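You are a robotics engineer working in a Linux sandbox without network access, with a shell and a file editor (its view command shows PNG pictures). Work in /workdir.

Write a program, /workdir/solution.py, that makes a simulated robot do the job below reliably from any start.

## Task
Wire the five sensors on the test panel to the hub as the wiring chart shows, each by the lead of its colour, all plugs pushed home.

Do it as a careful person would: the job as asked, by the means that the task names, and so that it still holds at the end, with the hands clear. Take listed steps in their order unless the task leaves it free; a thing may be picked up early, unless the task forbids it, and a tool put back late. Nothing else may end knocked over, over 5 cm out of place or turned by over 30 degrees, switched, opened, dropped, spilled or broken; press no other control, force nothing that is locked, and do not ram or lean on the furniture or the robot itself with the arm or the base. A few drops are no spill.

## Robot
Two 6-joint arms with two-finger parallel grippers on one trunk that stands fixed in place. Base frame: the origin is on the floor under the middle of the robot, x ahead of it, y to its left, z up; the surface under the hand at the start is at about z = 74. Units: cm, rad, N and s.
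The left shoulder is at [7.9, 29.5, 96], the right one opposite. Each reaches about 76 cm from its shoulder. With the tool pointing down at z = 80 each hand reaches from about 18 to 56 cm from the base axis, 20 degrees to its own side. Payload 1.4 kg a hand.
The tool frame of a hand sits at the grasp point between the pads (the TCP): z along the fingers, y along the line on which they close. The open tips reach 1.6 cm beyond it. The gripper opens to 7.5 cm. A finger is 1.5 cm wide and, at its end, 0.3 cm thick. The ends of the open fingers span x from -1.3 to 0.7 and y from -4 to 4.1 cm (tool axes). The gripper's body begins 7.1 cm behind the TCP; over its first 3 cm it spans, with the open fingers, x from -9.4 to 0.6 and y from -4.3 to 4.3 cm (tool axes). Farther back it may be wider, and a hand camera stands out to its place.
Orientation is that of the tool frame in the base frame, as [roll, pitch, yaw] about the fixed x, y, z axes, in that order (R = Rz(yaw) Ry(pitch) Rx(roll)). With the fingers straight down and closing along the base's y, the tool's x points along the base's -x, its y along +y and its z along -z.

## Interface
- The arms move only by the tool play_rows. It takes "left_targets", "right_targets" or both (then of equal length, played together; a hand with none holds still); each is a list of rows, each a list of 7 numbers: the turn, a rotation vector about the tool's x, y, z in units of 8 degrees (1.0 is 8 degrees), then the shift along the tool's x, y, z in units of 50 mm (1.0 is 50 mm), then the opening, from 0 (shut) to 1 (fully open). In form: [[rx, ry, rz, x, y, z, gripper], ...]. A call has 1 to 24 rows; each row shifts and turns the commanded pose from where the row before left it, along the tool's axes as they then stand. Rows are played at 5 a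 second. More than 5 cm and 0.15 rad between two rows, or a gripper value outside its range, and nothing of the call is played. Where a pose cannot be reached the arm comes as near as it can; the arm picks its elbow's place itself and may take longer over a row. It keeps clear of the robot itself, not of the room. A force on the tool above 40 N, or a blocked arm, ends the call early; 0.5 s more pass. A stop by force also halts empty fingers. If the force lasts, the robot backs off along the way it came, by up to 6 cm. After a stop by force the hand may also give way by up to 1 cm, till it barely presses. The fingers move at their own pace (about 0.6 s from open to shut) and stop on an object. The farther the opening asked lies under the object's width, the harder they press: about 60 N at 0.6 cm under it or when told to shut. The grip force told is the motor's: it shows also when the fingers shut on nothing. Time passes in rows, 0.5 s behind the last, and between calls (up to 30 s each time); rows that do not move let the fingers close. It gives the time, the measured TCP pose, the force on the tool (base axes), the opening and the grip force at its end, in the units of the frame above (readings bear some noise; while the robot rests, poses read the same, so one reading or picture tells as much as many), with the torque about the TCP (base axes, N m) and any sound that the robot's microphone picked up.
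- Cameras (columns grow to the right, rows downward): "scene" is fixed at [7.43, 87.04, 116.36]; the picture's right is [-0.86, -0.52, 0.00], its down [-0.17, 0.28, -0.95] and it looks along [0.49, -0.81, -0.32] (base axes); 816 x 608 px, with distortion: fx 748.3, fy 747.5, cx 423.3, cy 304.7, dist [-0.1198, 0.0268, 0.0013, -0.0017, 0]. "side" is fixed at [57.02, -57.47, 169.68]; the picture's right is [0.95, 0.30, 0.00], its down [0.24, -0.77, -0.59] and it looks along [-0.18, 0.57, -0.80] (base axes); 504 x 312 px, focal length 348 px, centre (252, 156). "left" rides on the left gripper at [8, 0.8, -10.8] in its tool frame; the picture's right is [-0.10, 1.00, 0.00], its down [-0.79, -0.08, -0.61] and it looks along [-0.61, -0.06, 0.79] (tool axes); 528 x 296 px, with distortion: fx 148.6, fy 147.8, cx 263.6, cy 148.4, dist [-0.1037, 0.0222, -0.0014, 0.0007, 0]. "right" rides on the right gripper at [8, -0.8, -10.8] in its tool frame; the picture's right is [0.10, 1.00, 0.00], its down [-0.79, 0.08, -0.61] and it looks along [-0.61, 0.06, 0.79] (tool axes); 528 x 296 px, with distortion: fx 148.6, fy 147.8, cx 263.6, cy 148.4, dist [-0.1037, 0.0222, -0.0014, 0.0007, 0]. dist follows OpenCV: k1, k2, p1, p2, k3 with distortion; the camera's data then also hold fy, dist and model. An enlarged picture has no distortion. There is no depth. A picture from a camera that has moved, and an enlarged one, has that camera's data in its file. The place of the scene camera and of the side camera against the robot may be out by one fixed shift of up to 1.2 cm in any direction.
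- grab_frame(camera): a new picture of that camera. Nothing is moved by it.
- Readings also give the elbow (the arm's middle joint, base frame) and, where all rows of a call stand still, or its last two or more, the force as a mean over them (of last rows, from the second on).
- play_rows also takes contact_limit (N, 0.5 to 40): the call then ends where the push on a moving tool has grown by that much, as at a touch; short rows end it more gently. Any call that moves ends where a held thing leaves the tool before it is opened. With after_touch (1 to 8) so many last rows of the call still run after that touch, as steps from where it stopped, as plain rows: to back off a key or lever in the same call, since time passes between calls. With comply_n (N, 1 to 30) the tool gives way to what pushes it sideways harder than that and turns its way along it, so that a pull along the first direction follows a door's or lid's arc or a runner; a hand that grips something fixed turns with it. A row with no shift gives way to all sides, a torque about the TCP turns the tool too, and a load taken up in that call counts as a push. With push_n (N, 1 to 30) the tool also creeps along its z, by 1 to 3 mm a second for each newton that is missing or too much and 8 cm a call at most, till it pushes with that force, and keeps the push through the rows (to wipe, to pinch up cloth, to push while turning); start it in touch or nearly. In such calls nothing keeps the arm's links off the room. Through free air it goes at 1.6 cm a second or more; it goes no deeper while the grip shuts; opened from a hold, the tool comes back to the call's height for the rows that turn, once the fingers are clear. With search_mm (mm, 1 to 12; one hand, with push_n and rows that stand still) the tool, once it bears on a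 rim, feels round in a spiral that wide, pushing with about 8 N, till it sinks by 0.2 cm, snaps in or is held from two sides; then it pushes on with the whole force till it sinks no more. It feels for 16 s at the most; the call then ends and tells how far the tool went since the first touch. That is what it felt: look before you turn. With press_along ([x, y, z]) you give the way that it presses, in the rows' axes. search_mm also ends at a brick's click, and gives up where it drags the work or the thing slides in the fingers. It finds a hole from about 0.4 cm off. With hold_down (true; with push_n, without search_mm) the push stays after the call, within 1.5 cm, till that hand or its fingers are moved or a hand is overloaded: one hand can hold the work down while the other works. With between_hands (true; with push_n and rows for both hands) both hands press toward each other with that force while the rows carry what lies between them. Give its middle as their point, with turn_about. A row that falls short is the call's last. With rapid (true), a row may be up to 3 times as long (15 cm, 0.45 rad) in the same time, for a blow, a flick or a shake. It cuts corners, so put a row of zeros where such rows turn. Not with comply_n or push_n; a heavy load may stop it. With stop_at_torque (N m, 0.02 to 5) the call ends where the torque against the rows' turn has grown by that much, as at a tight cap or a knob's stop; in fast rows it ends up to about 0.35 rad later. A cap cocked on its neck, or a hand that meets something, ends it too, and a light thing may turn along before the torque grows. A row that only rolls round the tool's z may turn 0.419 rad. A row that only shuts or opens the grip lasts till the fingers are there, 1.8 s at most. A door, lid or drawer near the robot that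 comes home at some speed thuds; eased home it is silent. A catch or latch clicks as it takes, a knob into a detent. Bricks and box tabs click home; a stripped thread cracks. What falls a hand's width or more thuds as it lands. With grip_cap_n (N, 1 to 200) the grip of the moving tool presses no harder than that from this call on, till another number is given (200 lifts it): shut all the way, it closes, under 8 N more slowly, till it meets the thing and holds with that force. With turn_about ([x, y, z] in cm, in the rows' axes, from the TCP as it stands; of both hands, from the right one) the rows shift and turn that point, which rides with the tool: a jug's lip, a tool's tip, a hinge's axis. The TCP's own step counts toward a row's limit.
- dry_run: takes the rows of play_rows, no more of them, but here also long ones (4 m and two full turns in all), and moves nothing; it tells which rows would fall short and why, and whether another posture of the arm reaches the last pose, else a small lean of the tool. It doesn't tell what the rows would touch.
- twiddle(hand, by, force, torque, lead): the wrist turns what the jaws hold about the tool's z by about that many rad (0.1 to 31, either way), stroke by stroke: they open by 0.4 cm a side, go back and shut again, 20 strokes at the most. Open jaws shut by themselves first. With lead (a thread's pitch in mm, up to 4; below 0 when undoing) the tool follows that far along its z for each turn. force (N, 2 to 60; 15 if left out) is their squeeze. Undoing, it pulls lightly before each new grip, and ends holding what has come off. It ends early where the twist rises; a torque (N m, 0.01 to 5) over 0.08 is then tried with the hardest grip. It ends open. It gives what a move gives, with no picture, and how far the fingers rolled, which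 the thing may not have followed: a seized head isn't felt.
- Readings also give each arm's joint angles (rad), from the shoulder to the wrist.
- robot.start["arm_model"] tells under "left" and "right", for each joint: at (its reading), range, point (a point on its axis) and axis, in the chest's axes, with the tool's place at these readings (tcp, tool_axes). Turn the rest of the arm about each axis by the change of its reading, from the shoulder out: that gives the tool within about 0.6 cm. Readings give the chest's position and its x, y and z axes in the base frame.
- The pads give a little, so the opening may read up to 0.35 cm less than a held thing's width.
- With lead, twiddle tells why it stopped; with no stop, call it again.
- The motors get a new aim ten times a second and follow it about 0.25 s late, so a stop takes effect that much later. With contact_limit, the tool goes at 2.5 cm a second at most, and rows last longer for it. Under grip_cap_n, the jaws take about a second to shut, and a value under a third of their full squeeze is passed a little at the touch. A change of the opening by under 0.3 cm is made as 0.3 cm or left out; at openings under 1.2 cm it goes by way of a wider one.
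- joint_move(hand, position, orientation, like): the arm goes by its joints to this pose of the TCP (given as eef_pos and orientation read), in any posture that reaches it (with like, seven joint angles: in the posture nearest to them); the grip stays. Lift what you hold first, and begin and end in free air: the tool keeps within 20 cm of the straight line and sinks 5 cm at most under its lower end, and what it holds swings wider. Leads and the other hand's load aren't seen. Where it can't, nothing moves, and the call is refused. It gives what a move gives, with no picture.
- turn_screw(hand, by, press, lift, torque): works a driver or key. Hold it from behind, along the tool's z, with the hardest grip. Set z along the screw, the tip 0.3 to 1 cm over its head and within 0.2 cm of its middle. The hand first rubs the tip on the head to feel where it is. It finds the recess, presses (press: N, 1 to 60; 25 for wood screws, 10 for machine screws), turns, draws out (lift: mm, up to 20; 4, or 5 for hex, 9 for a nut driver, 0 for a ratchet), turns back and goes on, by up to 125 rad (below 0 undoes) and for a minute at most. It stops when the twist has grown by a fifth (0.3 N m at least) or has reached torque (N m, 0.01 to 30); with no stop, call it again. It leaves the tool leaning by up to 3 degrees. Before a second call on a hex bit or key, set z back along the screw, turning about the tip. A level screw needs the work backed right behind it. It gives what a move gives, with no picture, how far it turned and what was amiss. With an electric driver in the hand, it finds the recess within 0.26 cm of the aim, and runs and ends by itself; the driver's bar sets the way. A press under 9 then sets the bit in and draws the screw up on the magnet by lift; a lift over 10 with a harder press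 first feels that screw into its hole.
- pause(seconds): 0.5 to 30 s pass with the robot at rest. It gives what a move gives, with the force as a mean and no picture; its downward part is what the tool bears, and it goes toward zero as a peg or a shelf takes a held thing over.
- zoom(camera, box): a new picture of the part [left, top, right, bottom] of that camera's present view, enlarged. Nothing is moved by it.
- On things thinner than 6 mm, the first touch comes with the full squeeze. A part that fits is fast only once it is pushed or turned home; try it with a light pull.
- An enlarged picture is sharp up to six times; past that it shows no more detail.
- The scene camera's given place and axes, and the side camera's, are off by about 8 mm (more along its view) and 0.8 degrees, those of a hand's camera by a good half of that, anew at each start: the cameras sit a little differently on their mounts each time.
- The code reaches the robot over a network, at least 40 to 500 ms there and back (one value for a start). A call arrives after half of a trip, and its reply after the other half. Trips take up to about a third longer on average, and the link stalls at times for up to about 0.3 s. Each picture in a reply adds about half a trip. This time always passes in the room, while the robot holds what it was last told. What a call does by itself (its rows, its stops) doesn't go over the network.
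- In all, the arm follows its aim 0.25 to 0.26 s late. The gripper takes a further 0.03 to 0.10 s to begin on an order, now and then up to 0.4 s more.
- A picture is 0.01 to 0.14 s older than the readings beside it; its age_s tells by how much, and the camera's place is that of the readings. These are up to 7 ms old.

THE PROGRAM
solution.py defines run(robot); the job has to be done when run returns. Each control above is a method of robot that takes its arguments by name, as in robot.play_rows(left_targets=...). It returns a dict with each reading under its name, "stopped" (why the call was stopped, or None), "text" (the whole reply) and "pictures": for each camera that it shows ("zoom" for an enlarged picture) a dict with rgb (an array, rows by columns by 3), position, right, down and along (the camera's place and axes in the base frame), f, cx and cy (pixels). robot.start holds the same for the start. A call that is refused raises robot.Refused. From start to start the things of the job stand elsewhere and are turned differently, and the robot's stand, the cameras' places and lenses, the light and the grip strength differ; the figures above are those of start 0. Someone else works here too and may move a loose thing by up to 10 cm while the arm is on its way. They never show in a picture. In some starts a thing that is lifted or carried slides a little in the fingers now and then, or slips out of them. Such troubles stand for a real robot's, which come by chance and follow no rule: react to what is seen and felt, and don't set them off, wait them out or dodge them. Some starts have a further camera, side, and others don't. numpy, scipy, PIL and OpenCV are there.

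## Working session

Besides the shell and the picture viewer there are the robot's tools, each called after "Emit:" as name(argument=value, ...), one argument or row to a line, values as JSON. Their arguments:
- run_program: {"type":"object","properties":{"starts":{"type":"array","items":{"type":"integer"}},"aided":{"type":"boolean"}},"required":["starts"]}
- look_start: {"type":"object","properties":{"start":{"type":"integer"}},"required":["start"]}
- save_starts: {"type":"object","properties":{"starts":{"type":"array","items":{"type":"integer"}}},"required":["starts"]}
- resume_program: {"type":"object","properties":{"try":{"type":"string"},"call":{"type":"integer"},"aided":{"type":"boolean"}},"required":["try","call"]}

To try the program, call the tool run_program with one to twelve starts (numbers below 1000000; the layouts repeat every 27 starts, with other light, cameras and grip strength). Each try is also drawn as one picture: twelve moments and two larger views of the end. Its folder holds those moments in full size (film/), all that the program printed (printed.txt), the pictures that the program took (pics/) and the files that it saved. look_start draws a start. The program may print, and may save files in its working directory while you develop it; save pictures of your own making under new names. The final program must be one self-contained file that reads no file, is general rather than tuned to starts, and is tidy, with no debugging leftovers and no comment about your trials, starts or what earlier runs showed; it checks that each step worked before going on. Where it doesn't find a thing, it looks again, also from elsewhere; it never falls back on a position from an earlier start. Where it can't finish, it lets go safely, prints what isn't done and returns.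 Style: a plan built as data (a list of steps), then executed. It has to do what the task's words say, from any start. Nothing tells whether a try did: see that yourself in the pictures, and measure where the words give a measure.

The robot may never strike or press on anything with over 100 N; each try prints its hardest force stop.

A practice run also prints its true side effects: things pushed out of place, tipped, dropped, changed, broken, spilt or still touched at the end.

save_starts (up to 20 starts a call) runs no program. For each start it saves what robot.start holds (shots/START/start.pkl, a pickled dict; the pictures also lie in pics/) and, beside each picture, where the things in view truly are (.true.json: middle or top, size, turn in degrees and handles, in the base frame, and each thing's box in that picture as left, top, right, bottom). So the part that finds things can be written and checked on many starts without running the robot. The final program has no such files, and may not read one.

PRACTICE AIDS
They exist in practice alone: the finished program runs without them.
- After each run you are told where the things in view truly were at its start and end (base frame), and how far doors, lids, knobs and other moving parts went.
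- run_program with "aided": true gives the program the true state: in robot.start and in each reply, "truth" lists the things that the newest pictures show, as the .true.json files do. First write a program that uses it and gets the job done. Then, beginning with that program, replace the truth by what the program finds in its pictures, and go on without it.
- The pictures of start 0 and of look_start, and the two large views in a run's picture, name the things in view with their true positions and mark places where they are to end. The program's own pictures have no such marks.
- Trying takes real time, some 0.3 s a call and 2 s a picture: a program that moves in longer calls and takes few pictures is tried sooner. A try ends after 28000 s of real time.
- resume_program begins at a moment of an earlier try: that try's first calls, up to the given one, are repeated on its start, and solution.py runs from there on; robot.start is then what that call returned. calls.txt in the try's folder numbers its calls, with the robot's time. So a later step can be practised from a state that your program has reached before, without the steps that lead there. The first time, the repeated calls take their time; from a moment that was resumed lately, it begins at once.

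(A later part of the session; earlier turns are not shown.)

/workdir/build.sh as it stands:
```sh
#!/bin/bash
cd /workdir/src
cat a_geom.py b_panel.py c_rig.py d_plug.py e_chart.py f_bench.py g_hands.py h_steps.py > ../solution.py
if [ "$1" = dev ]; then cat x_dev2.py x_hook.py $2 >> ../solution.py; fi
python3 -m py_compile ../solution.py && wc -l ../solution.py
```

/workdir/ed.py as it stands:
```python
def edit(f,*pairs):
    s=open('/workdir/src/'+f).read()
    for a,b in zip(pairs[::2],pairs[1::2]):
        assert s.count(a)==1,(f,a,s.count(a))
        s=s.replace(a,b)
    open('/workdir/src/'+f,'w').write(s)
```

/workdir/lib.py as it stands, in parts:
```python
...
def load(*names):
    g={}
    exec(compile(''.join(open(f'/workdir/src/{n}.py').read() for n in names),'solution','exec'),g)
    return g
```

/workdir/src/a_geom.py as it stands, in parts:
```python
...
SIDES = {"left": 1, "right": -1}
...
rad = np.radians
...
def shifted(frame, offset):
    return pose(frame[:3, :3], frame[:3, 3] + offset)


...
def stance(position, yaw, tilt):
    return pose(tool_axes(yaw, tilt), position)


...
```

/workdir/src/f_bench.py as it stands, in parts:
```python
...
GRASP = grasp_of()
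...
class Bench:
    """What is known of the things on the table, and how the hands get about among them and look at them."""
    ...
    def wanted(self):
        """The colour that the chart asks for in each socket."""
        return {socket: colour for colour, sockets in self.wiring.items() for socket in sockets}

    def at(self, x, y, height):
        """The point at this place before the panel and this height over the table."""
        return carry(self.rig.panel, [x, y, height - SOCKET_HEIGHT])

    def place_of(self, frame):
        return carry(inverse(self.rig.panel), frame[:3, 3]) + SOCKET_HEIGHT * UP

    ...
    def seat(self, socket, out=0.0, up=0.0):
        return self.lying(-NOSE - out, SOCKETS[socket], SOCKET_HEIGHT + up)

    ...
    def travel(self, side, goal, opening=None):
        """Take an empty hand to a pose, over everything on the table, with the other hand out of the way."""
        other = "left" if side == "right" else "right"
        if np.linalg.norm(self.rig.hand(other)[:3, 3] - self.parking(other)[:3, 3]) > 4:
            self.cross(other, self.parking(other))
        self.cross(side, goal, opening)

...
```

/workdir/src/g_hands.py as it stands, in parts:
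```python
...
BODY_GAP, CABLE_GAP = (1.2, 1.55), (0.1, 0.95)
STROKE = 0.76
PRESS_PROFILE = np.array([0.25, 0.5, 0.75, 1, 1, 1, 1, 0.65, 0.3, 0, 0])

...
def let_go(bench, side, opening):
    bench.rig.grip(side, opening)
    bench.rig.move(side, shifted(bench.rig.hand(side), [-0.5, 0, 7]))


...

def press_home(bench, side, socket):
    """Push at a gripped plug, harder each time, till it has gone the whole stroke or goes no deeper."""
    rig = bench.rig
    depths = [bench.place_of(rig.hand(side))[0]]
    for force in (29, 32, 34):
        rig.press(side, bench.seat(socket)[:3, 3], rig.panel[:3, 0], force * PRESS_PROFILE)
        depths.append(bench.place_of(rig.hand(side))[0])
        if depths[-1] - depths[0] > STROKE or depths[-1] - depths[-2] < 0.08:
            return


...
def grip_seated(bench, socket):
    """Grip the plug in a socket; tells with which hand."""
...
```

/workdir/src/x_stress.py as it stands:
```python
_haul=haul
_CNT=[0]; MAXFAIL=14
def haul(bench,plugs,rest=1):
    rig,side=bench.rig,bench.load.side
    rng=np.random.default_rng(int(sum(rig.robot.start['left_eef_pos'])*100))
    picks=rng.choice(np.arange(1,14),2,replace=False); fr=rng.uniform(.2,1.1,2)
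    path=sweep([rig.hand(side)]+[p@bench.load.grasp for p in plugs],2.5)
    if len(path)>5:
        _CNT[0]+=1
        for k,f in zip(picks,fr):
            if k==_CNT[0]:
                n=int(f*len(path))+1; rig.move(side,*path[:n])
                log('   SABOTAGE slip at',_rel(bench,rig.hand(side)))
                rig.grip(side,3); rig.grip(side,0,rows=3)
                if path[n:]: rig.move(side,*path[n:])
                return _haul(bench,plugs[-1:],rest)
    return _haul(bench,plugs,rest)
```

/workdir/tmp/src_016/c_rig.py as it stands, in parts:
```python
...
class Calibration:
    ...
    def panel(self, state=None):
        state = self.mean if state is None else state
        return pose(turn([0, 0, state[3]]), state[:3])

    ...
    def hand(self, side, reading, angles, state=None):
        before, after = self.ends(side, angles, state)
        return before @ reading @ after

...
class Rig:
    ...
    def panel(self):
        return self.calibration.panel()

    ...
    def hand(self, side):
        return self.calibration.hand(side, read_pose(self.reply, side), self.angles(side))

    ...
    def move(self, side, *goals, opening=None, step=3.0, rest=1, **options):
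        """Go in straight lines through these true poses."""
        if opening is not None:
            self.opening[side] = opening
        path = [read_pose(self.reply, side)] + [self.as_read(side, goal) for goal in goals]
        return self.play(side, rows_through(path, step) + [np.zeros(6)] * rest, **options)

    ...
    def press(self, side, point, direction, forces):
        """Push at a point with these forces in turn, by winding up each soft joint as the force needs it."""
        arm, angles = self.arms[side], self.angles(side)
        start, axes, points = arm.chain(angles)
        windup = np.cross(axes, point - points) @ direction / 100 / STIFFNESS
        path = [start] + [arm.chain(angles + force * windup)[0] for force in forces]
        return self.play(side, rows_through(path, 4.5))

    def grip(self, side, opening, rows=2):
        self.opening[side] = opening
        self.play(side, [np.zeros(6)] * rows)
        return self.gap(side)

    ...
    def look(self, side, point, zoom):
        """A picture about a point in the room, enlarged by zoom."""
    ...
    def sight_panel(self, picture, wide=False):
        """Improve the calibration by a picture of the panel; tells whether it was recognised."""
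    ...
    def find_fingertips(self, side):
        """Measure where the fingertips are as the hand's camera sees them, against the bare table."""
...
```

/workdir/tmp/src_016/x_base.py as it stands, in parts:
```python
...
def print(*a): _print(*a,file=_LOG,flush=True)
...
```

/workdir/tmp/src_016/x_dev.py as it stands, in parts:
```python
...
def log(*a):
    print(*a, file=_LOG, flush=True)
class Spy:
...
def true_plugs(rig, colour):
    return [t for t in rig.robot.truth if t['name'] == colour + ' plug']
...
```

```bash
cd /workdir && cat brief.py t_press.py t_snap.py; grep -n "depth" runs/025_start321/out.txt; grep -n "snap" runs/025_start321/out.txt | cut -c1-250
```

```text
import sys,re
t=open(f'runs/{sys.argv[1]}/out.txt').read()
a=t.find(sys.argv[2]) if len(sys.argv)>2 else t.find('PLAN'); b=t.find(sys.argv[3],a+5) if len(sys.argv)>3 else len(t)
out=''
for l in t[a:b].split('\n'):
    if l.startswith('  [') : 
        if 'snap' in l: out+=' SNAP'
        continue
    l=re.sub(r'\s+',' ',l).replace(', ',',').replace(',0.8]',']').replace('plug_in ','').replace("'","").strip()
    if l.startswith('held'): w=l.replace('[',' ').replace(']',' ').split(); out+=f' h{w[4]}/{w[5]}'; continue
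    if l.startswith('PLAN'): l=l[l.index('}')+1:]
    if l.startswith('truth'): continue
    l=re.sub(r' (yellow|black|green|orange|purple) (?=\[)',' ',l).replace('lined True','L').replace(' open','').replace('clear ','c').replace('pitch ','p')
    out+=('\n' if l.startswith(('==','!!')) else ' |')+re.sub(r' call \d+ real \d+','',l)
print(out)
import re,glob,sys,collections,numpy as np
R=[]
for f in sorted(sum([glob.glob(f'runs/{p}/out.txt') for p in sys.argv[1:]],[])):
    L=open(f).read().split('\n')
    for i,l in enumerate(L):
        if l.startswith('== plug_in'): cur=l.split()[3]
        m=re.search(r'lined True (\S+) \[(.*)\]',l)
        if m and 'play_rows' in L[i+1] and 'play_rows' in L[i+2]:
            g=lambda s:(np.array(eval(re.search(r'\] (\[.*?\]) F',s)[1])),np.array(eval(re.search(r'F=(\[.*?\])',s)[1])))
            (a,Fa),(b,Fb)=g(L[i+1]),g(L[i+2]); n=int(re.search(r'n=(\d+)',L[i+2])[1]); st=re.search(r'stopped in row (\d+) \(\w+ hand\): (.{14})',L[i+2])
            R.append(dict(f=f.split('/')[1],s=cur,side=L[i+2].split()[3],bias=float(m[1]),a=a,Fa=Fa,b=b,n=n,stop=st and (int(st[1]),st[2]),snap='snap' in L[i+2],snap0='snap' in L[i+1]))
C=collections.Counter((r['n'],r['stop'],r['snap']) for r in R)
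for k,v in sorted(C.items(),key=str): print(k,v)
np.set_printoptions(precision=2,suppress=True)
for r in R:
    if not r['snap']: print(r['f'],r['s'],r['side'],r['bias'],r['a'],r['Fa'],r['b']-r['a'],r['n'],r['stop'])
d=np.array([r['b']-r['a'] for r in R if r['snap']]); print(np.percentile(d,[1,10,50,90,99],axis=0))
import re,glob,sys,collections,numpy as np
for pat in sys.argv[1:]:
    R=[]
    for f in sorted(glob.glob(f'runs/{pat}/out.txt')):
        L=open(f).read().split('\n'); moves=0; cur=None
        for i,l in enumerate(L):
            if l.startswith('== plug_in'): cur=l.split()[2:4]
            if 'took' in l: side=l.split()[1]; start=i
            m=re.search(r'lined (\w+) (\S+) \[(.*)\]',l)
            if m:
                v=list(map(float,m[3].split())); n=sum('n=2 ' in x for x in L[start:i]); start=i
                snap=m[1]=='True' and any('snap' in x for x in L[i+1:i+3])
                pre=re.search(r'\] \[(.*?)\] F=\[(.*?)\]',L[i+1]); last=[x for x in L[:i] if x.startswith('  [') and 'play_rows' in x][-1]
                F=re.search(r'F=\[(.*?)\]',last)[1]
                R.append(dict(f=f.split('/')[1],c=cur,side=side,ok=m[1]=='True',bias=float(m[2]),v=v,n=n,snap=snap,F=F))
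    print(pat,len(R))
    for b in (0,.2,-.2,.08,.25,-.1):
        S=[r for r in R if r['bias']==b]; print('  bias',b,len(S),'lined',sum(r['ok'] for r in S),'snap',sum(r['snap'] for r in S))
    S=[r for r in R if r["bias"] in (0,.08) and r['ok']]
    for key,name in ((lambda r:r['n'],'moves'),(lambda r:r['side'],'side'),(lambda r:r['c'][1],'socket'),(lambda r:r['f'][4:],'run'),(lambda r:round(r['v'][2]*10),'z'),(lambda r:round(r['v'][1]*10),'y')):
        D=collections.defaultdict(list)
        for r in S: D[key(r)].append(r['snap'])
        print('  ',name,' '.join(f'{k}:{sum(v)}/{len(v)}' for k,v in sorted(D.items())))
399:   depth 161 A yellow -0.06
400:   depth 161 B orange -0.06
401:   depth 161 1 green -0.01
404:   depth 162 2 yellow -0.06
405:   depth 162 3 purple -0.01
406:   depth 162 4 black 0.05
408:   depth 163 5 orange -0.08
409:   depth 163 C green 0.11
410:   depth 163 D purple 0.06
412:   depth 164 P black 0.11
106:  [136 t=169.7 play_rows r n=20 ] [46.06, -30.43, 79.71] F=[2.0, -0.3, -6.0] gap=1.4 stopped in row 10 (right hand): the arm was blocked; the commanded pose is now the measured one ['heard: snap', 'stops so far: 1', 'stopped in row 10 (right hand
132:  [162 t=199.9 play_rows r n=20 ] [46.17, -10.82, 79.57] F=[0.4, -0.9, -5.3] gap=1.4 stopped in row 10 (right hand): the arm was blocked; the commanded pose is now the measured one ['heard: snap', 'stops so far: 2', 'stopped in row 10 (right hand
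159:  [190 t=237.2 play_rows r n=18 ] [46.22, -6.96, 79.55] F=[2.2, 0.6, -5.2] gap=1.4 stopped in row 11 (right hand): the arm was blocked; the commanded pose is now the measured one ['heard: snap', 'stops so far: 3', 'stopped in row 11 (right hand):
186:  [217 t=276.6 play_rows r n=20 ] [46.32, -25.25, 79.58] F=[-1.4, -0.6, -4.2] gap=1.4 stopped in row 10 (right hand): the arm was blocked; the commanded pose is now the measured one ['heard: snap', 'stops so far: 4', 'stopped in row 10 (right han
215:  [247 t=323.9 play_rows r n=20 ] [45.87, -14.77, 79.96] F=[1.2, -0.6, -4.3] gap=1.4 stopped in row 9 (right hand): the arm was blocked; the commanded pose is now the measured one ['heard: snap', 'stops so far: 7', 'stopped in row 9 (right hand):
264:  [297 t=389.6 play_rows l n=20 ] [46.08, 5.27, 79.42] F=[0.8, -0.8, -3.4] gap=1.4 stopped in row 11 (left hand): the arm was blocked; the commanded pose is now the measured one ['heard: snap', 'stops so far: 8', 'stopped in row 11 (left hand): t
311:  [346 t=456.8 play_rows l n=18 ] [45.74, -0.35, 79.27] F=[-2.3, 2.0, 0.6] gap=1.4  ['heard: snap', 'stops so far: 8']
338:  [372 t=493.6 play_rows r n=20 ] [46.42, -20.24, 79.55] F=[0.5, 0.9, -3.6] gap=1.4 stopped in row 10 (right hand): the arm was blocked; the commanded pose is now the measured one ['heard: snap', 'stops so far: 9', 'stopped in row 10 (right hand)
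367:  [400 t=528.5 play_rows l n=20 ] [46.02, 10.31, 79.38] F=[2.3, 0.4, -5.1] gap=1.4 stopped in row 11 (left hand): the arm was blocked; the commanded pose is now the measured one ['heard: snap', 'stops so far: 11', 'stopped in row 11 (left hand): 
394:  [425 t=562.6 play_rows l n=18 ] [45.9, -4.1, 79.28] F=[-1.8, 0.9, 1.5] gap=1.4  ['heard: snap', 'stops so far: 11']
```

```bash
cd /workdir && sed -n '180,190p;332,345p' runs/025_start321/out.txt | cut -c1-330; ls runs/025_start321 | head -20; cat runs/025_start321/calls.txt | sed -n '368,376p' | cut -c1-250
```

```text
  [212 t=271.0 play_rows r n=2 ] [44.15, -25.51, 79.63] F=[-0.6, -0.1, -0.2] gap=1.4  ['stops so far: 3']
   held 91 [-0.19 -0.01  0.12] 0.73
  [214 t=272.2 play_rows r n=2 ] [44.73, -25.49, 79.5] F=[-0.2, 0.2, 0.9] gap=1.4  ['stops so far: 3']
   held 92 [-0.26  0.    0.18] 0.73
   lined True 0.08 [-1.69 -0.11  0.04]
  [216 t=274.1 play_rows r n=5 ] [45.59, -25.47, 79.42] F=[-5.4, 0.0, 5.1] gap=1.4  ['stops so far: 3']
  [217 t=276.6 play_rows r n=20 ] [46.32, -25.25, 79.58] F=[-1.4, -0.6, -4.2] gap=1.4 stopped in row 10 (right hand): the arm was blocked; the commanded pose is now the measured one ['heard: snap', 'stops so far: 4', 'stopped in row 10 (right hand): the arm was blocked; the commanded pose is now the measured one']
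  [218 t=278.8 play_rows r n=21 ] [46.28, -25.25, 79.7] F=[-1.2, 0.3, -3.1] gap=1.4 stopped in row 9 (right hand): the arm was blocked; the commanded pose is now the measured one ['stops so far: 5', 'stopped in row 9 (right hand): the arm was blocked; the commanded pose is now the measured one']
  [219 t=280.0 play_rows r n=2 ] [46.63, -25.4, 79.87] F=[-0.32, -0.1, 0.38] gap=2.39  ['stops so far: 5']
  [220 t=281.4 play_rows r n=4 ] [46.08, -25.53, 87.04] F=[-0.2, -0.2, -0.9] gap=2.39  ['stops so far: 5']
== plug_in orange 5 1 0 call 220 real 598
  [367 t=487.8 play_rows r n=2 ] [44.05, -20.21, 79.51] F=[-0.7, -0.4, 0.6] gap=1.4  ['stops so far: 8']
   held 140 [-0.15  0.01  0.03] 0.69
  [369 t=489.1 play_rows r n=2 ] [44.61, -20.23, 79.46] F=[-0.1, 0.5, 1.1] gap=1.4  ['stops so far: 8']
   held 141 [-0.15  0.01  0.03] 0.68
   lined True 0.08 [-1.74 -0.1   0.03]
  [371 t=491.1 play_rows r n=6 ] [45.67, -20.31, 79.47] F=[-4.4, -0.4, 4.1] gap=1.4  ['stops so far: 8']
  [372 t=493.6 play_rows r n=20 ] [46.42, -20.24, 79.55] F=[0.5, 0.9, -3.6] gap=1.4 stopped in row 10 (right hand): the arm was blocked; the commanded pose is now the measured one ['heard: snap', 'stops so far: 9', 'stopped in row 10 (right hand): the arm was blocked; the commanded pose is now the measured one']
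  [373 t=495.9 play_rows r n=21 ] [46.37, -20.27, 79.7] F=[-1.4, -0.1, -3.5] gap=1.4 stopped in row 9 (right hand): the arm was blocked; the commanded pose is now the measured one ['stops so far: 10', 'stopped in row 9 (right hand): the arm was blocked; the commanded pose is now the measured one']
  [374 t=497.1 play_rows r n=2 ] [47.08, -20.26, 80.06] F=[0.18, -0.22, 0.1] gap=2.39  ['stops so far: 10']
  [375 t=498.4 play_rows r n=4 ] [46.51, -20.5, 87.09] F=[0.4, -0.1, 0.0] gap=2.39  ['stops so far: 10']
== plug_in yellow A 1 0 call 375 real 1181
  [376 t=501.1 play_rows r n=10 ] [29.57, -41.81, 96.2] F=[-1.17, 0.44, -0.55] gap=2.39  ['stops so far: 10']
  [377 t=502.9 play_rows l n=6 ] [38.78, 36.73, 92.46] F=[-1.24, -0.44, -0.66] gap=2.39  ['stops so far: 10']
   saw 142 yellow [([-7.4, 40.7, 0.8], 6), ([-10.3, 48.5, 0.8], 21)]
calls.txt
f107_scene.png
f122_scene.png
film
film.png
out.txt
p001_find_fingertips.pkl
p001_find_fingertips.png
p002_find_fingertips.pkl
p002_find_fingertips.png
p003_find_fingertips.pkl
p003_find_fingertips.png
p004_calibrate.pkl
p004_calibrate.png
p005_calibrate.pkl
p005_calibrate.png
p006_calibrate.pkl
p006_calibrate.png
p007_calibrate.pkl
p007_calibrate.png
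368 487.9 s zoom
369 489.1 s play_rows
370 489.1 s zoom
371 491.1 s play_rows
372 493.6 s play_rows
373 495.9 s play_rows
374 497.1 s play_rows
375 498.4 s play_rows
376 501.1 s play_rows
```

```bash
cd /workdir && ls runs | sed 's/_start.*//' | uniq -c | tr '\n' ' '; python3 - <<'E'
import pickle,glob,numpy as np
np.set_printoptions(precision=3,suppress=True)
for d in sorted(glob.glob('runs/019*'))[:3]:
    f=sorted(glob.glob(d+'/p*.pkl'))[-1]
    p=pickle.load(open(f,'rb'))
    print(f)
    for t in p['truth'] or []:
        print('  ',{k:v for k,v in t.items() if k!='box'})
    break
E
```

```text
      6 016       6 017       6 018       6 019      12 020      12 021      12 022      12 023      12 024       2 025 runs/019_start0/p161_inspect.pkl
   {'name': 'yellow lead', 'centre': [39.2, 18.0, 76.9], 'corners': [[44.4, 25.5, 78.1], [34.2, 17.7, 76.8], [34.1, 17.3, 75.8], [44.6, 11.3, 78.0]], 'top_z': 78.1}
   {'name': 'yellow plug', 'centre': [47.6, 11.3, 78.0], 'size': [1.5, 1.5, 4.5], 'yaw': -90.0, 'tilt': 90, 'foot_top_z': [77.2, 78.8]}
   {'name': 'yellow plug', 'centre': [47.5, 25.5, 78.1], 'size': [1.5, 1.5, 4.5], 'yaw': -90.0, 'tilt': 88, 'foot_top_z': [77.2, 78.9]}
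   {'name': 'orange lead', 'centre': [38.9, 10.0, 76.7], 'corners': [[44.5, 20.5, 78.1], [40.8, 19.0, 77.4], [38.3, 2.9, 76.7], [44.6, -0.1, 78.0]], 'top_z': 78.1}
   {'name': 'orange plug', 'centre': [47.5, 20.5, 78.0], 'size': [1.5, 1.5, 4.5], 'yaw': -89.0, 'tilt': 89, 'foot_top_z': [77.2, 78.9]}
   {'name': 'orange plug', 'centre': [47.6, -0.1, 78.0], 'size': [1.5, 1.5, 4.5], 'yaw': -90.0, 'tilt': 89, 'foot_top_z': [77.2, 78.8]}
   {'name': 'green lead', 'centre': [39.8, 4.7, 77.6], 'corners': [[44.5, 15.0, 78.1], [42.1, 14.4, 77.8], [42.1, -4.9, 77.7], [44.6, -5.5, 77.9]], 'top_z': 79.8}
   {'name': 'green plug', 'centre': [47.6, -5.5, 78.0], 'size': [1.5, 1.5, 4.5], 'yaw': -90.0, 'tilt': 90, 'foot_top_z': [77.2, 78.8]}
   {'name': 'green plug', 'centre': [47.6, 15.1, 78.0], 'size': [1.5, 1.5, 4.5], 'yaw': -89.0, 'tilt': 89, 'foot_top_z': [77.2, 78.8]}
   {'name': 'purple lead', 'centre': [42.0, -2.2, 77.2], 'corners': [[44.6, 7.4, 78.0], [42.6, 7.0, 78.3], [42.1, -10.3, 77.7], [44.6, -10.6, 78.1]], 'top_z': 78.8}
   {'name': 'purple plug', 'centre': [47.6, -10.5, 78.0], 'size': [1.5, 1.5, 4.5], 'yaw': 90.0, 'tilt': 90, 'foot_top_z': [76.9, 79.1]}
   {'name': 'purple plug', 'centre': [47.6, 7.5, 78.0], 'size': [1.5, 1.5, 4.5], 'yaw': 91.0, 'tilt': 90, 'foot_top_z': [77.2, 78.8]}
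   {'name': 'black lead', 'centre': [38.6, -5.9, 76.5], 'corners': [[44.6, 3.7, 78.0], [36.4, -1.0, 75.6], [38.1, -12.6, 76.6], [44.5, -15.5, 78.1]], 'top_z': 78.1}
   {'name': 'black plug', 'centre': [47.6, 3.7, 78.0], 'size': [1.5, 1.5, 4.5], 'yaw': -90.0, 'tilt': 90, 'foot_top_z': [77.2, 78.8]}
   {'name': 'black plug', 'centre': [47.6, -15.5, 78.0], 'size': [1.5, 1.5, 4.5], 'yaw': -90.0, 'tilt': 89, 'foot_top_z': [77.2, 78.8]}
   {'name': 'wiring chart', 'centre': [73.6, 2.2, 87.3], 'size': [42.0, 19.3, 26.5], 'yaw': -102.0, 'tilt': 0, 'foot_top_z': [74.0, 100.5]}
```

```bash
cd /workdir && python3 - <<'E'
import cv2,numpy as np
a=[cv2.imread(f'runs/025_start321/p{n}_seen_depths.png') for n in (162,163,164)]
print([x.shape for x in a])
cv2.imwrite('tmp/a.png',np.vstack([cv2.resize(x,None,fx=2,fy=2,interpolation=cv2.INTER_CUBIC)[60:480] for x in a[:2]]))
E
cat src/d_plug.py | sed -n 1,60p
```

```text
[(296, 528, 3), (296, 528, 3), (296, 528, 3)]


# A plug's frame: origin in the middle of its coloured body, x toward its tip.
RADIUS, REAR, COLLAR, NOSE, TIP = 0.76, -0.9, 1.08, 2.2, 3.15
HUES = {"orange": (21, 13, 0.7), "yellow": (49, 14, 0.7), "green": (137, 25, 0.5), "purple": (277, 27, 0.48)}
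COLOURS = [*HUES, "black"]


def tint(picture, colour):
    """A map that is higher by about 1 on a lead of this colour than around it."""
    if colour not in picture.tints:
        hue, saturation, value = cv2.split(cv2.cvtColor(picture.smooth, cv2.COLOR_RGB2HSV))
        if colour == "black":
            dark, grey = -np.log(value + 0.05) / 0.6, 1 - ramp(saturation, 0.2, 0.4) * ramp(value, 0.2, 0.45)
            grey = cv2.erode(grey, np.ones((3, 3))) + 1e-4
            around = cv2.GaussianBlur(dark * grey, (0, 0), 12) / cv2.GaussianBlur(grey, (0, 0), 12)
            picture.tints[colour] = grey * dark + (1 - grey) * around
        else:
            middle, width, full = HUES[colour]
            picture.tints[colour] = ramp(abs(hue - middle), width + 3, width - 3) * ramp(saturation, 0.3 * full, full)
    return picture.tints[colour]


def spots(alongs, acrosses, radius=0.0):
    """Places (along, across, toward the viewer) on or beside a plug."""
    return np.array([[s, w, np.sqrt(max(radius ** 2 - w ** 2, 0))] for s in alongs for w in acrosses])


COLOURED = [spots((-0.7, -0.2, 0.3, 0.8), (w,), RADIUS) for w in (-0.52, 0, 0.52)]
RELIEF = [spots((-1.6, -2.0, -2.4), (w,), 0.3) for w in (-0.12, 0.12)]
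BESIDE = [spots((-0.7, 0, 0.7), (1.0, 1.15)), spots((-0.7, 0, 0.7), (-1.0, -1.15)), spots((-2.0, -2.4), (-0.72, 0.72))]
METAL = [spots((1.35, 1.9), (w,), RADIUS) for w in (-0.35, 0, 0.35)]
SNOUT = [spots((2.65, 2.95), (-0.15, 0.15), 0.4), spots((2.9, 3.2), (-0.7, 0.7))]


def match_plug(picture, colour, centre, yaws, span):
    """The best match (score up to 1, pose) for a level plug near centre, with one of these yaws."""
    steps = np.linspace(-span, span, int(max(5, span * 10 + 1)))
    places = centre + np.array([[x, y, 0] for x in steps for y in steps])
    along, view = np.c_[np.cos(yaws), np.sin(yaws), 0 * yaws], unit(picture.frame[:3, 3] - centre)
    across = unit(np.cross(view, along))
    axes = np.stack([along, across, np.cross(along, across)], 1)

    def seen(parts, colour=colour):
        return [sample(tint(picture, colour), picture.project(places[:, None, None] + part @ axes), np.nan) for part in parts]

    inner, outer, (nose, cheeks) = seen(COLOURED), seen(BESIDE), seen(SNOUT, "black")
    inner[1] = np.maximum(inner[1], np.minimum(inner[0], inner[2]))
    inner.append(np.max(seen(RELIEF), 0))
    outer.append(np.min(seen(METAL), 0))
    low = np.minimum(outer[0].mean(2), outer[1].mean(2))[..., None]
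    contrast = np.maximum(np.mean(inner[:3], (0, 3))[..., None] - low, 0.7)
    faults = [ramp((part - low) / contrast, 0.7, 0.3).mean(2) for part in inner]
    faults += [ramp((part - low) / contrast, 0.3, 0.75).mean(2) for part in outer]
    faults.append(ramp(nose.mean(2) - cheeks.mean(2), 0.6, 0) * ramp(abs(along @ view), 0.9, 0.6))
    centred = np.mean(inner[:3], (0, 3)) - np.mean([part.mean(2) for part in outer], 0)
    score = np.nan_to_num(0.98 - np.sum(faults, 0) / 3 + 0.02 * centred)
    place, yaw = np.unravel_index(score.argmax(), score.shape)
    return score.max(), pose(turn([0, 0, yaws[yaw]]), places[place])
```

View /workdir/tmp/a.png

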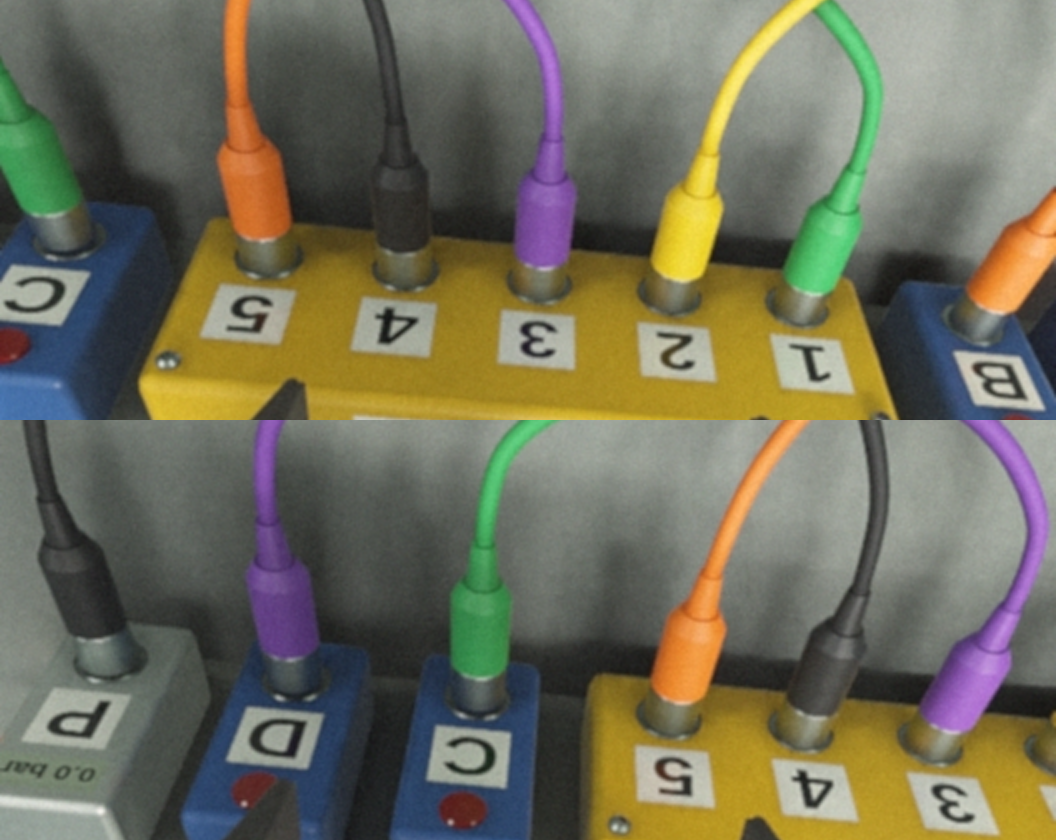

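```bash
cd /workdir && cat src/x_exp4.py src/x_exp3.py; sed -n 1,30p src/x_base.py; ls runs | head -3; ls -d runs/../* | head -0
```

```text
def rel(rig,colour): return [(carry(inverse(rig.panel),P[:3,3]).round(1).tolist(),round(np.degrees(yaw_of(P)))) for P in truth_plugs(rig,colour)]
def run(robot):
    rig=Rig(Spy(robot)); calibrate(rig)
    for side,s in SIDES.items():
        park(rig,'left' if side=='right' else 'right')
        G=pose(tool_axes(rad(-15*s),rad(52)),carry(rig.panel,[-7,-2.5+7*s,21])); log('chart reach',rig.reaches(side,G))
        rig.move(side,G,opening=7.5); save(rig,rig.look(side,carry(rig.panel,[15,-2.5,7]),1.6),'chart'); 
    for side,y in (('left',32),('left',8),('right',-12),('right',-32)):
        survey(rig,side,carry(rig.panel,[-6,y,0]),'survey'); save(rig,rig.look(side,carry(rig.panel,[-6,y,-4]),1),'wide')
    for colour,y0 in (('yellow',-3),('orange',-31)):
        p=carry(rig.panel,[-8,y0,0]); side='left' if colour=='yellow' else 'right'
        survey(rig,side,p,'survey_'+colour); rig.look(side,p,1)
        Ps=loose(rig,colour); log('==',colour,rel(rig,colour))
        if not Ps: continue
        P=max(Ps,key=lambda P:P[1,3]); P[2,3]=rig.table+.75
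        if not rig.reaches(side,P@hold()): log('UNREACHABLE'); continue
        if not pick(rig,side,P,colour): rig.grip(side,3.2); log('missed'); continue
        X=plug_pose([min(P[0,3],48),P[1,3],rig.table+20],0)
        rig.move(side,X@hold()); held(rig,side,colour,'high'); snap(rig,colour+'_high',X[:3,3]-[3,0,8],22); log('high',rel(rig,colour))
        for k in range(3):
            rig.move(side,shifted(X,[-5,8*(-1)**k,2])@hold()); held(rig,side,colour,'wave')
        if colour=='yellow':
            Q=plug_pose([40,48,rig.table+.75],0); rig.move(side,shifted(Q,[0,0,19])@hold()); held(rig,side,colour,'over')
            place(rig,side,Q); survey(rig,side,Q[:3,3],'placed'); log('placed at',carry(inverse(rig.panel),Q[:3,3]),rel(rig,colour))
        else:
            Q=seat(rig,'2',4,0); rig.move(side,shifted(Q,[0,0,16])@hold()); held(rig,side,colour,'over')
            insert(rig,side,'2',colour); survey(rig,side,Q[:3,3],'placed'); log('inserted at 3.8',rel(rig,colour))
def run(robot):
    r=Spy(robot); st=pickle.load(open('/workdir/shots/0/start.pkl','rb')); arm=Arm(st,'left')
    a=robot.start; C=read_pose(a,'left'); K=np.array([80,80,80,10,10,10.])
    T0=C.copy(); k0=0
    for Fs in ([5,10,14,18,18,18,12,6,0,0],[6,12,18,24,24,24,24,24,18,12,6,0,0],[4,8,12,12,12,12],[14,14,14],[16,16,16],[18,18,18],[20,20,20],[0]*3,[-2,-4,-4,-4],[-6,-6,-6],[-8]*3,[-10]*3,[-12]*3):
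        T=read_pose(a,'left'); goal=shifted(T0,[T[0,3]-T0[0,3],0,0])
        q=arm.solve(goal)[0]; _,ax,pt=arm.chain(q); P=carry(goal,FINGERTIP)+[1,0,.6]; rows=[]
        for F in Fs:
            N=arm.chain(q+np.cross(ax,P-pt)@[F,0,0]/100/K)[0]
            spin=rotvec(inverse(C)@N); way=N[:3,3]-C[:3,3]; n=int(np.ceil(max(1,np.linalg.norm(spin)/.14,np.linalg.norm(way)/4.8)))
            rows+=[[*map(float,np.r_[np.degrees(spin)/8,way@C[:3,:3]@turn(spin*k/n)/5]/n),0] for k in range(n)]
            C=N
        a=r.play_rows(left_targets=rows); log('    ',Fs,a['left_contact_force'],a['left_orientation'],[(t['centre'],t['yaw'],t['tilt']) for t in r.truth if t['name']=='yellow plug' and t['centre'][2]>76])
        if k0==0: log(a.keys())
        if a['stopped']:
            a=r.pause(seconds=0.5); C=read_pose(a,'left')
        z=r.zoom(camera='scene',box=[400,355,460,400]); cv2.imwrite(f'e{k0:02d}.png',z['pictures']['zoom']['rgb'][...,::-1]); k0+=1
import numpy as np, cv2, pickle, time
from scipy.spatial.transform import Rotation as Rot
np.set_printoptions(precision=2, suppress=True, linewidth=160)
_LOG=open('out.txt','w')
_print=print
def print(*a): _print(*a,file=_LOG,flush=True)
def pose(R,p):
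    T=np.eye(4); T[:3,:3]=R; T[:3,3]=p; return T
def tool_R(yaw,tilt):
    return Rot.from_euler('z',yaw).as_matrix()@Rot.from_euler('y',-tilt).as_matrix()@np.diag([-1.,1,-1])
class X:
    def __init__(s,robot):
        s.r=robot; s.last=robot.start; s.grip={h:min(1,max(0,robot.start[h+'_opening']/7.5)) for h in('left','right')}; s.n=0; s.log=[]; s.t0=time.time()
    def call(s,name,**k):
        t=time.time()
        r=getattr(s.r,name)(**k)
        if 'left_eef_pos' in r: s.last=r
        s.log.append((name,k,{a:b for a,b in r.items() if a!='pictures'}))
        s.dt=time.time()-t
        return r
    def T(s,h):
        return pose(Rot.from_euler('xyz',s.last[h+'_orientation']).as_matrix(),s.last[h+'_eef_pos'])
    def rows(s,A,B,g,step=3.0,rstep=0.12):
        rv=Rot.from_matrix(A[:3,:3].T@B[:3,:3]).as_rotvec(); d=B[:3,3]-A[:3,3]
        n=int(max(1,np.ceil(np.linalg.norm(d)/step),np.ceil(np.linalg.norm(rv)/rstep)))
        out=[]
        for i in range(n):
            R=A[:3,:3]@Rot.from_rotvec(rv*i/n).as_matrix()
            out.append([*map(float,rv/n/np.radians(8)),*map(float,R.T@d/n/5),float(g)])
        return out
016_start0
016_start16
016_start22
```

Emit:
save_starts(
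  starts=[321],
)

```text
shots/321: start.pkl, pics/000_scene.true.json, pics/000_right.true.json, pics/000_left.true.json, pics/000_side.true.json
```

```bash
cd /workdir && cat > src/x_exp5.py <<'E'
def run(robot):
    spy=Spy(robot); now=robot.start
    spy.start=pickle.load(open('/workdir/shots/321/start.pkl','rb'))
    bench=Bench(spy); rig=bench.rig; rig.reply=now
    rig.opening={s:now[s+'_opening'] for s in SIDES}
    bench.wiring={'yellow':('A','2'),'orange':('B','5'),'green':('C','1'),'purple':('D','3'),'black':('P','4')}
    bench.seated=dict(bench.wanted)
    rig.move('right',shifted(rig.hand('right'),[-5,0,6]))
    rig.move('right',stance([34,-34,rig.table+16],0,rad(-10))); log(rig.find_fingertips('right'))
    bench.travel('right',stance([36,-10,rig.table+20],rad(20),rad(45)),1.5)
    log(rig.sight_panel(rig.look('right',rig.panel[:3,3],2),wide=True))
    for x,y,h,yaw,tilt in ((-13,0,14,0,45),(-11,-20,13,35,38),(-12,-12,13,-10,38)):
        rig.move('right',stance(bench.at(x,y,h),rad(yaw),rad(tilt))); log(rig.sight_panel(rig.look('right',rig.panel[:3,3],2)))
    def show(s,text):
        rig.look('right',bench.seat(s)[:3,3],5)
        t=min(true_plugs(rig,bench.wanted[s]),key=lambda t:np.linalg.norm(t['centre']-bench.seat(s)[:3,3]))
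        print(s,text,t['centre'],t['yaw'],t['tilt'],t['foot_top_z'],rig.reply['right_eef_pos'],rig.reply['right_contact_force'],'snaps',rig.snaps,(rig.reply['stopped'] or '')[:50],[l for l in rig.reply['text'].split('\n') if 'heard' in l])
    for s in 'CD':
        side=grip_seated(bench,s); show(s,'gripped')
        for f in (20,29):
            rig.press(side,bench.seat(s)[:3,3],rig.panel[:3,0],f*PRESS_PROFILE); show(s,f'pressed {f}')
        let_go(bench,side,2.4); show(s,'let go')
    for s in 'C5':
        side=grip_seated(bench,s); show(s,'gripped')
        for f in (6,12,18,24,30):
            rig.press(side,bench.seat(s)[:3,3],-rig.panel[:3,0],f*PRESS_PROFILE); show(s,f'pulled {f}')
            if bench.place_of(rig.hand(side))[0]<-3.2: break
        let_go(bench,side,2.4); show(s,'let go')
E
./build.sh dev x_exp5.py; tail -2 runs/025_start321/calls.txt
```

```text
1742 ../solution.py
437 580.4 s play_rows
438 581.4 s play_rows
```

Emit:
resume_program(
  try="025_start321",
  call=438,
  aided=true,
)

```text
start 321: the program ran to its end; ended at 679 s after 84 calls; force stops 1, the hardest at 40 N; side effects: orange lead b is still touched; picture: runs/027_start321/film.png
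truly, at the start (base frame, cm): yellow lead middle [30.2, -11.5, 74.3]; yellow plug middle [39.6, -6.3, 74.7], turned -76.0 degrees; yellow plug middle [40.9, -11.8, 74.7], turned -76.0 degrees; orange lead middle [45.3, -49.2, 74.3]; orange plug middle [53.2, -42.0, 74.7], turned -63.0 degrees; orange plug middle [55.8, -47.0, 74.7], turned -63.0 degrees; green lead middle [42.9, 27.1, 74.3]; green plug middle [53.2, 24.1, 74.7], turned -121.0 degrees; green plug middle [50.3, 19.3, 74.7], turned -121.0 degrees; purple lead middle [29.4, 1.6, 74.3]; purple plug middle [39.2, 5.8, 74.7], turned -82.0 degrees; purple plug middle [39.9, 0.2, 74.7], turned -82.0 degrees; black lead middle [33.3, -25.2, 74.3]; black plug middle [43.4, -21.7, 74.7], turned -86.0 degrees; black plug middle [43.8, -27.3, 74.7], turned -86.0 degrees
truly, at the end (base frame, cm): yellow lead middle [39.3, 3.0, 76.7]; yellow plug middle [47.6, -3.7, 78.0], turned -90.0 degrees; yellow plug middle [47.6, 10.5, 78.0], turned -90.0 degrees; orange lead middle [36.6, -3.7, 76.6]; orange plug middle [47.6, 5.5, 78.0], turned -90.0 degrees; orange plug middle [40.5, -17.0, 81.2], turned -96.0 degrees; green lead middle [37.3, -8.2, 76.7]; green plug middle [41.2, -20.8, 74.9], turned 44.0 degrees; green plug middle [47.6, 0.1, 78.0], turned -90.0 degrees; purple lead middle [39.3, -16.6, 76.8]; purple plug middle [47.5, -25.5, 77.9], turned -90.0 degrees; purple plug middle [47.6, -7.5, 78.0], turned -89.0 degrees; black lead middle [38.6, -21.0, 76.4]; black plug middle [47.6, -11.3, 78.0], turned -88.0 degrees; black plug middle [47.5, -30.5, 78.0], turned -90.0 degrees; wiring chart middle [74.9, -17.9, 87.3], turned -70.0 degrees
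C gripped [47.4, -20.5, 78.1] -90.0 88 [77.2, 78.9] [46.41, -20.21, 79.41] [-0.6, -0.2, 0.3] snaps 0  []
C pressed 20 [47.6, -20.5, 78.0] -90.0 89 [77.2, 78.8] [46.6, -20.24, 79.4] [1.5, 0.6, 0.0] snaps 0  []
C pressed 29 [47.5, -20.5, 78.1] -89.0 88 [77.2, 78.9] [46.55, -20.23, 79.48] [0.7, 0.6, -3.5] snaps 0 stopped in row 10 (right hand): the arm was blocke []
C let go [47.5, -20.5, 78.1] -90.0 88 [77.2, 78.9] [46.56, -20.58, 86.75] [0.1, -0.3, -1.5] snaps 0  []
D gripped [47.4, -25.5, 78.1] -89.0 88 [77.2, 78.9] [46.31, -25.35, 79.36] [-1.1, 0.3, 2.1] snaps 0  []
D pressed 20 [47.6, -25.5, 78.0] -90.0 89 [77.2, 78.8] [46.47, -25.33, 79.33] [-0.8, 0.0, 3.2] snaps 0  []
D pressed 29 [47.5, -25.5, 78.1] -90.0 87 [77.2, 79.0] [46.4, -25.25, 79.49] [-0.6, -0.2, -5.3] snaps 0 stopped in row 10 (right hand): the arm was blocke []
D let go [47.5, -25.5, 78.1] -90.0 88 [77.2, 78.9] [46.24, -25.52, 86.74] [0.0, 0.5, -0.6] snaps 0  []
C gripped [47.5, -20.5, 78.0] -91.0 88 [77.2, 78.9] [46.19, -20.06, 79.35] [-1.1, -0.7, 0.7] snaps 0  []
C pulled 6 [47.5, -20.5, 78.1] -91.0 88 [77.2, 78.9] [46.2, -20.12, 79.34] [-2.0, -0.9, 0.2] snaps 0  []
C pulled 12 [47.5, -20.5, 78.1] -91.0 88 [77.2, 78.9] [46.14, -20.17, 79.35] [0.8, 0.3, -0.1] snaps 0  []
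C pulled 18 [46.5, -20.4, 77.5] -90.0 90 [76.7, 78.3] [45.26, -20.12, 78.79] [-1.4, 0.2, 0.4] snaps 0  ['heard: pop']
C let go [46.3, -19.4, 74.8] 50.0 90 [73.8, 75.8] [45.26, -20.24, 85.71] [-0.3, 0.5, -0.3] snaps 0  []
5 gripped [47.6, -15.1, 78.0] -90.0 89 [77.2, 78.8] [46.32, -14.58, 79.34] [0.1, 0.5, -0.2] snaps 0  []
5 pulled 6 [47.6, -15.1, 78.0] -90.0 89 [77.2, 78.8] [46.31, -14.56, 79.35] [0.6, 0.3, 0.1] snaps 0  []
5 pulled 12 [47.5, -15.1, 78.0] -90.0 89 [77.2, 78.8] [46.24, -14.67, 79.35] [-0.2, 0.6, 1.6] snaps 0  []
5 pulled 18 [41.7, -16.1, 75.4] -88.0 79 [74.2, 76.6] [40.55, -15.3, 76.64] [0.5, 0.5, 0.3] snaps 0 stopped in row 7 (right hand): the force on the to ['heard: pop']
5 let go [40.5, -17.0, 81.2] -96.0 112 [79.4, 83.0] [38.73, -15.77, 82.72] [0.1, 0.5, -0.2] snaps 0  []
```

```bash
cd /workdir && python3 - <<'E'
from ed import edit
edit('g_hands.py','''STROKE = 0.76
''','''FIRM, GENTLE = 29.0, 20.0
''','''def press_home(bench, side, socket):
    """Push at a gripped plug, harder each time, till it has gone the whole stroke or goes no deeper."""
    rig = bench.rig
    depths = [bench.place_of(rig.hand(side))[0]]
    for force in (29, 32, 34):
        rig.press(side, bench.seat(socket)[:3, 3], rig.panel[:3, 0], force * PRESS_PROFILE)
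        depths.append(bench.place_of(rig.hand(side))[0])
        if depths[-1] - depths[0] > STROKE or depths[-1] - depths[-2] < 0.08:
            return
''','''def press(bench, side, socket, force):
    bench.rig.press(side, bench.seat(socket)[:3, 3], bench.rig.panel[:3, 0], force * PRESS_PROFILE)


def press_home(bench, side, socket, grasp):
    """A firm push leaves a plug a little cocked: grip it anew, press it gently up to its shoulder and let go."""
    bench.rig.grip(side, 2.4)
    bench.rig.move(side, bench.seat(socket) @ grasp)
    bench.rig.grip(side, 0, rows=3)
    press(bench, side, socket, GENTLE)
    let_go(bench, side, 2.4)
''','''            press_home(bench, side, socket)
            if rig.snaps > snaps:
                bench.load, bench.seated[socket] = None, colour
                let_go(bench, side, 2.4)
                return
''','''            press(bench, side, socket, FIRM)
            if rig.snaps > snaps:
                grasp, bench.load, bench.seated[socket] = bench.load.grasp, None, colour
                return press_home(bench, side, socket, grasp)
''')
edit('h_steps.py','''    press_home(bench, side, socket)
    let_go(bench, side, 2.4)
''','''    press(bench, side, socket, FIRM)
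    press_home(bench, side, socket, GRASP)
''')
E
./build.sh dev x_stress.py
```

```text
1732 ../solution.py
```

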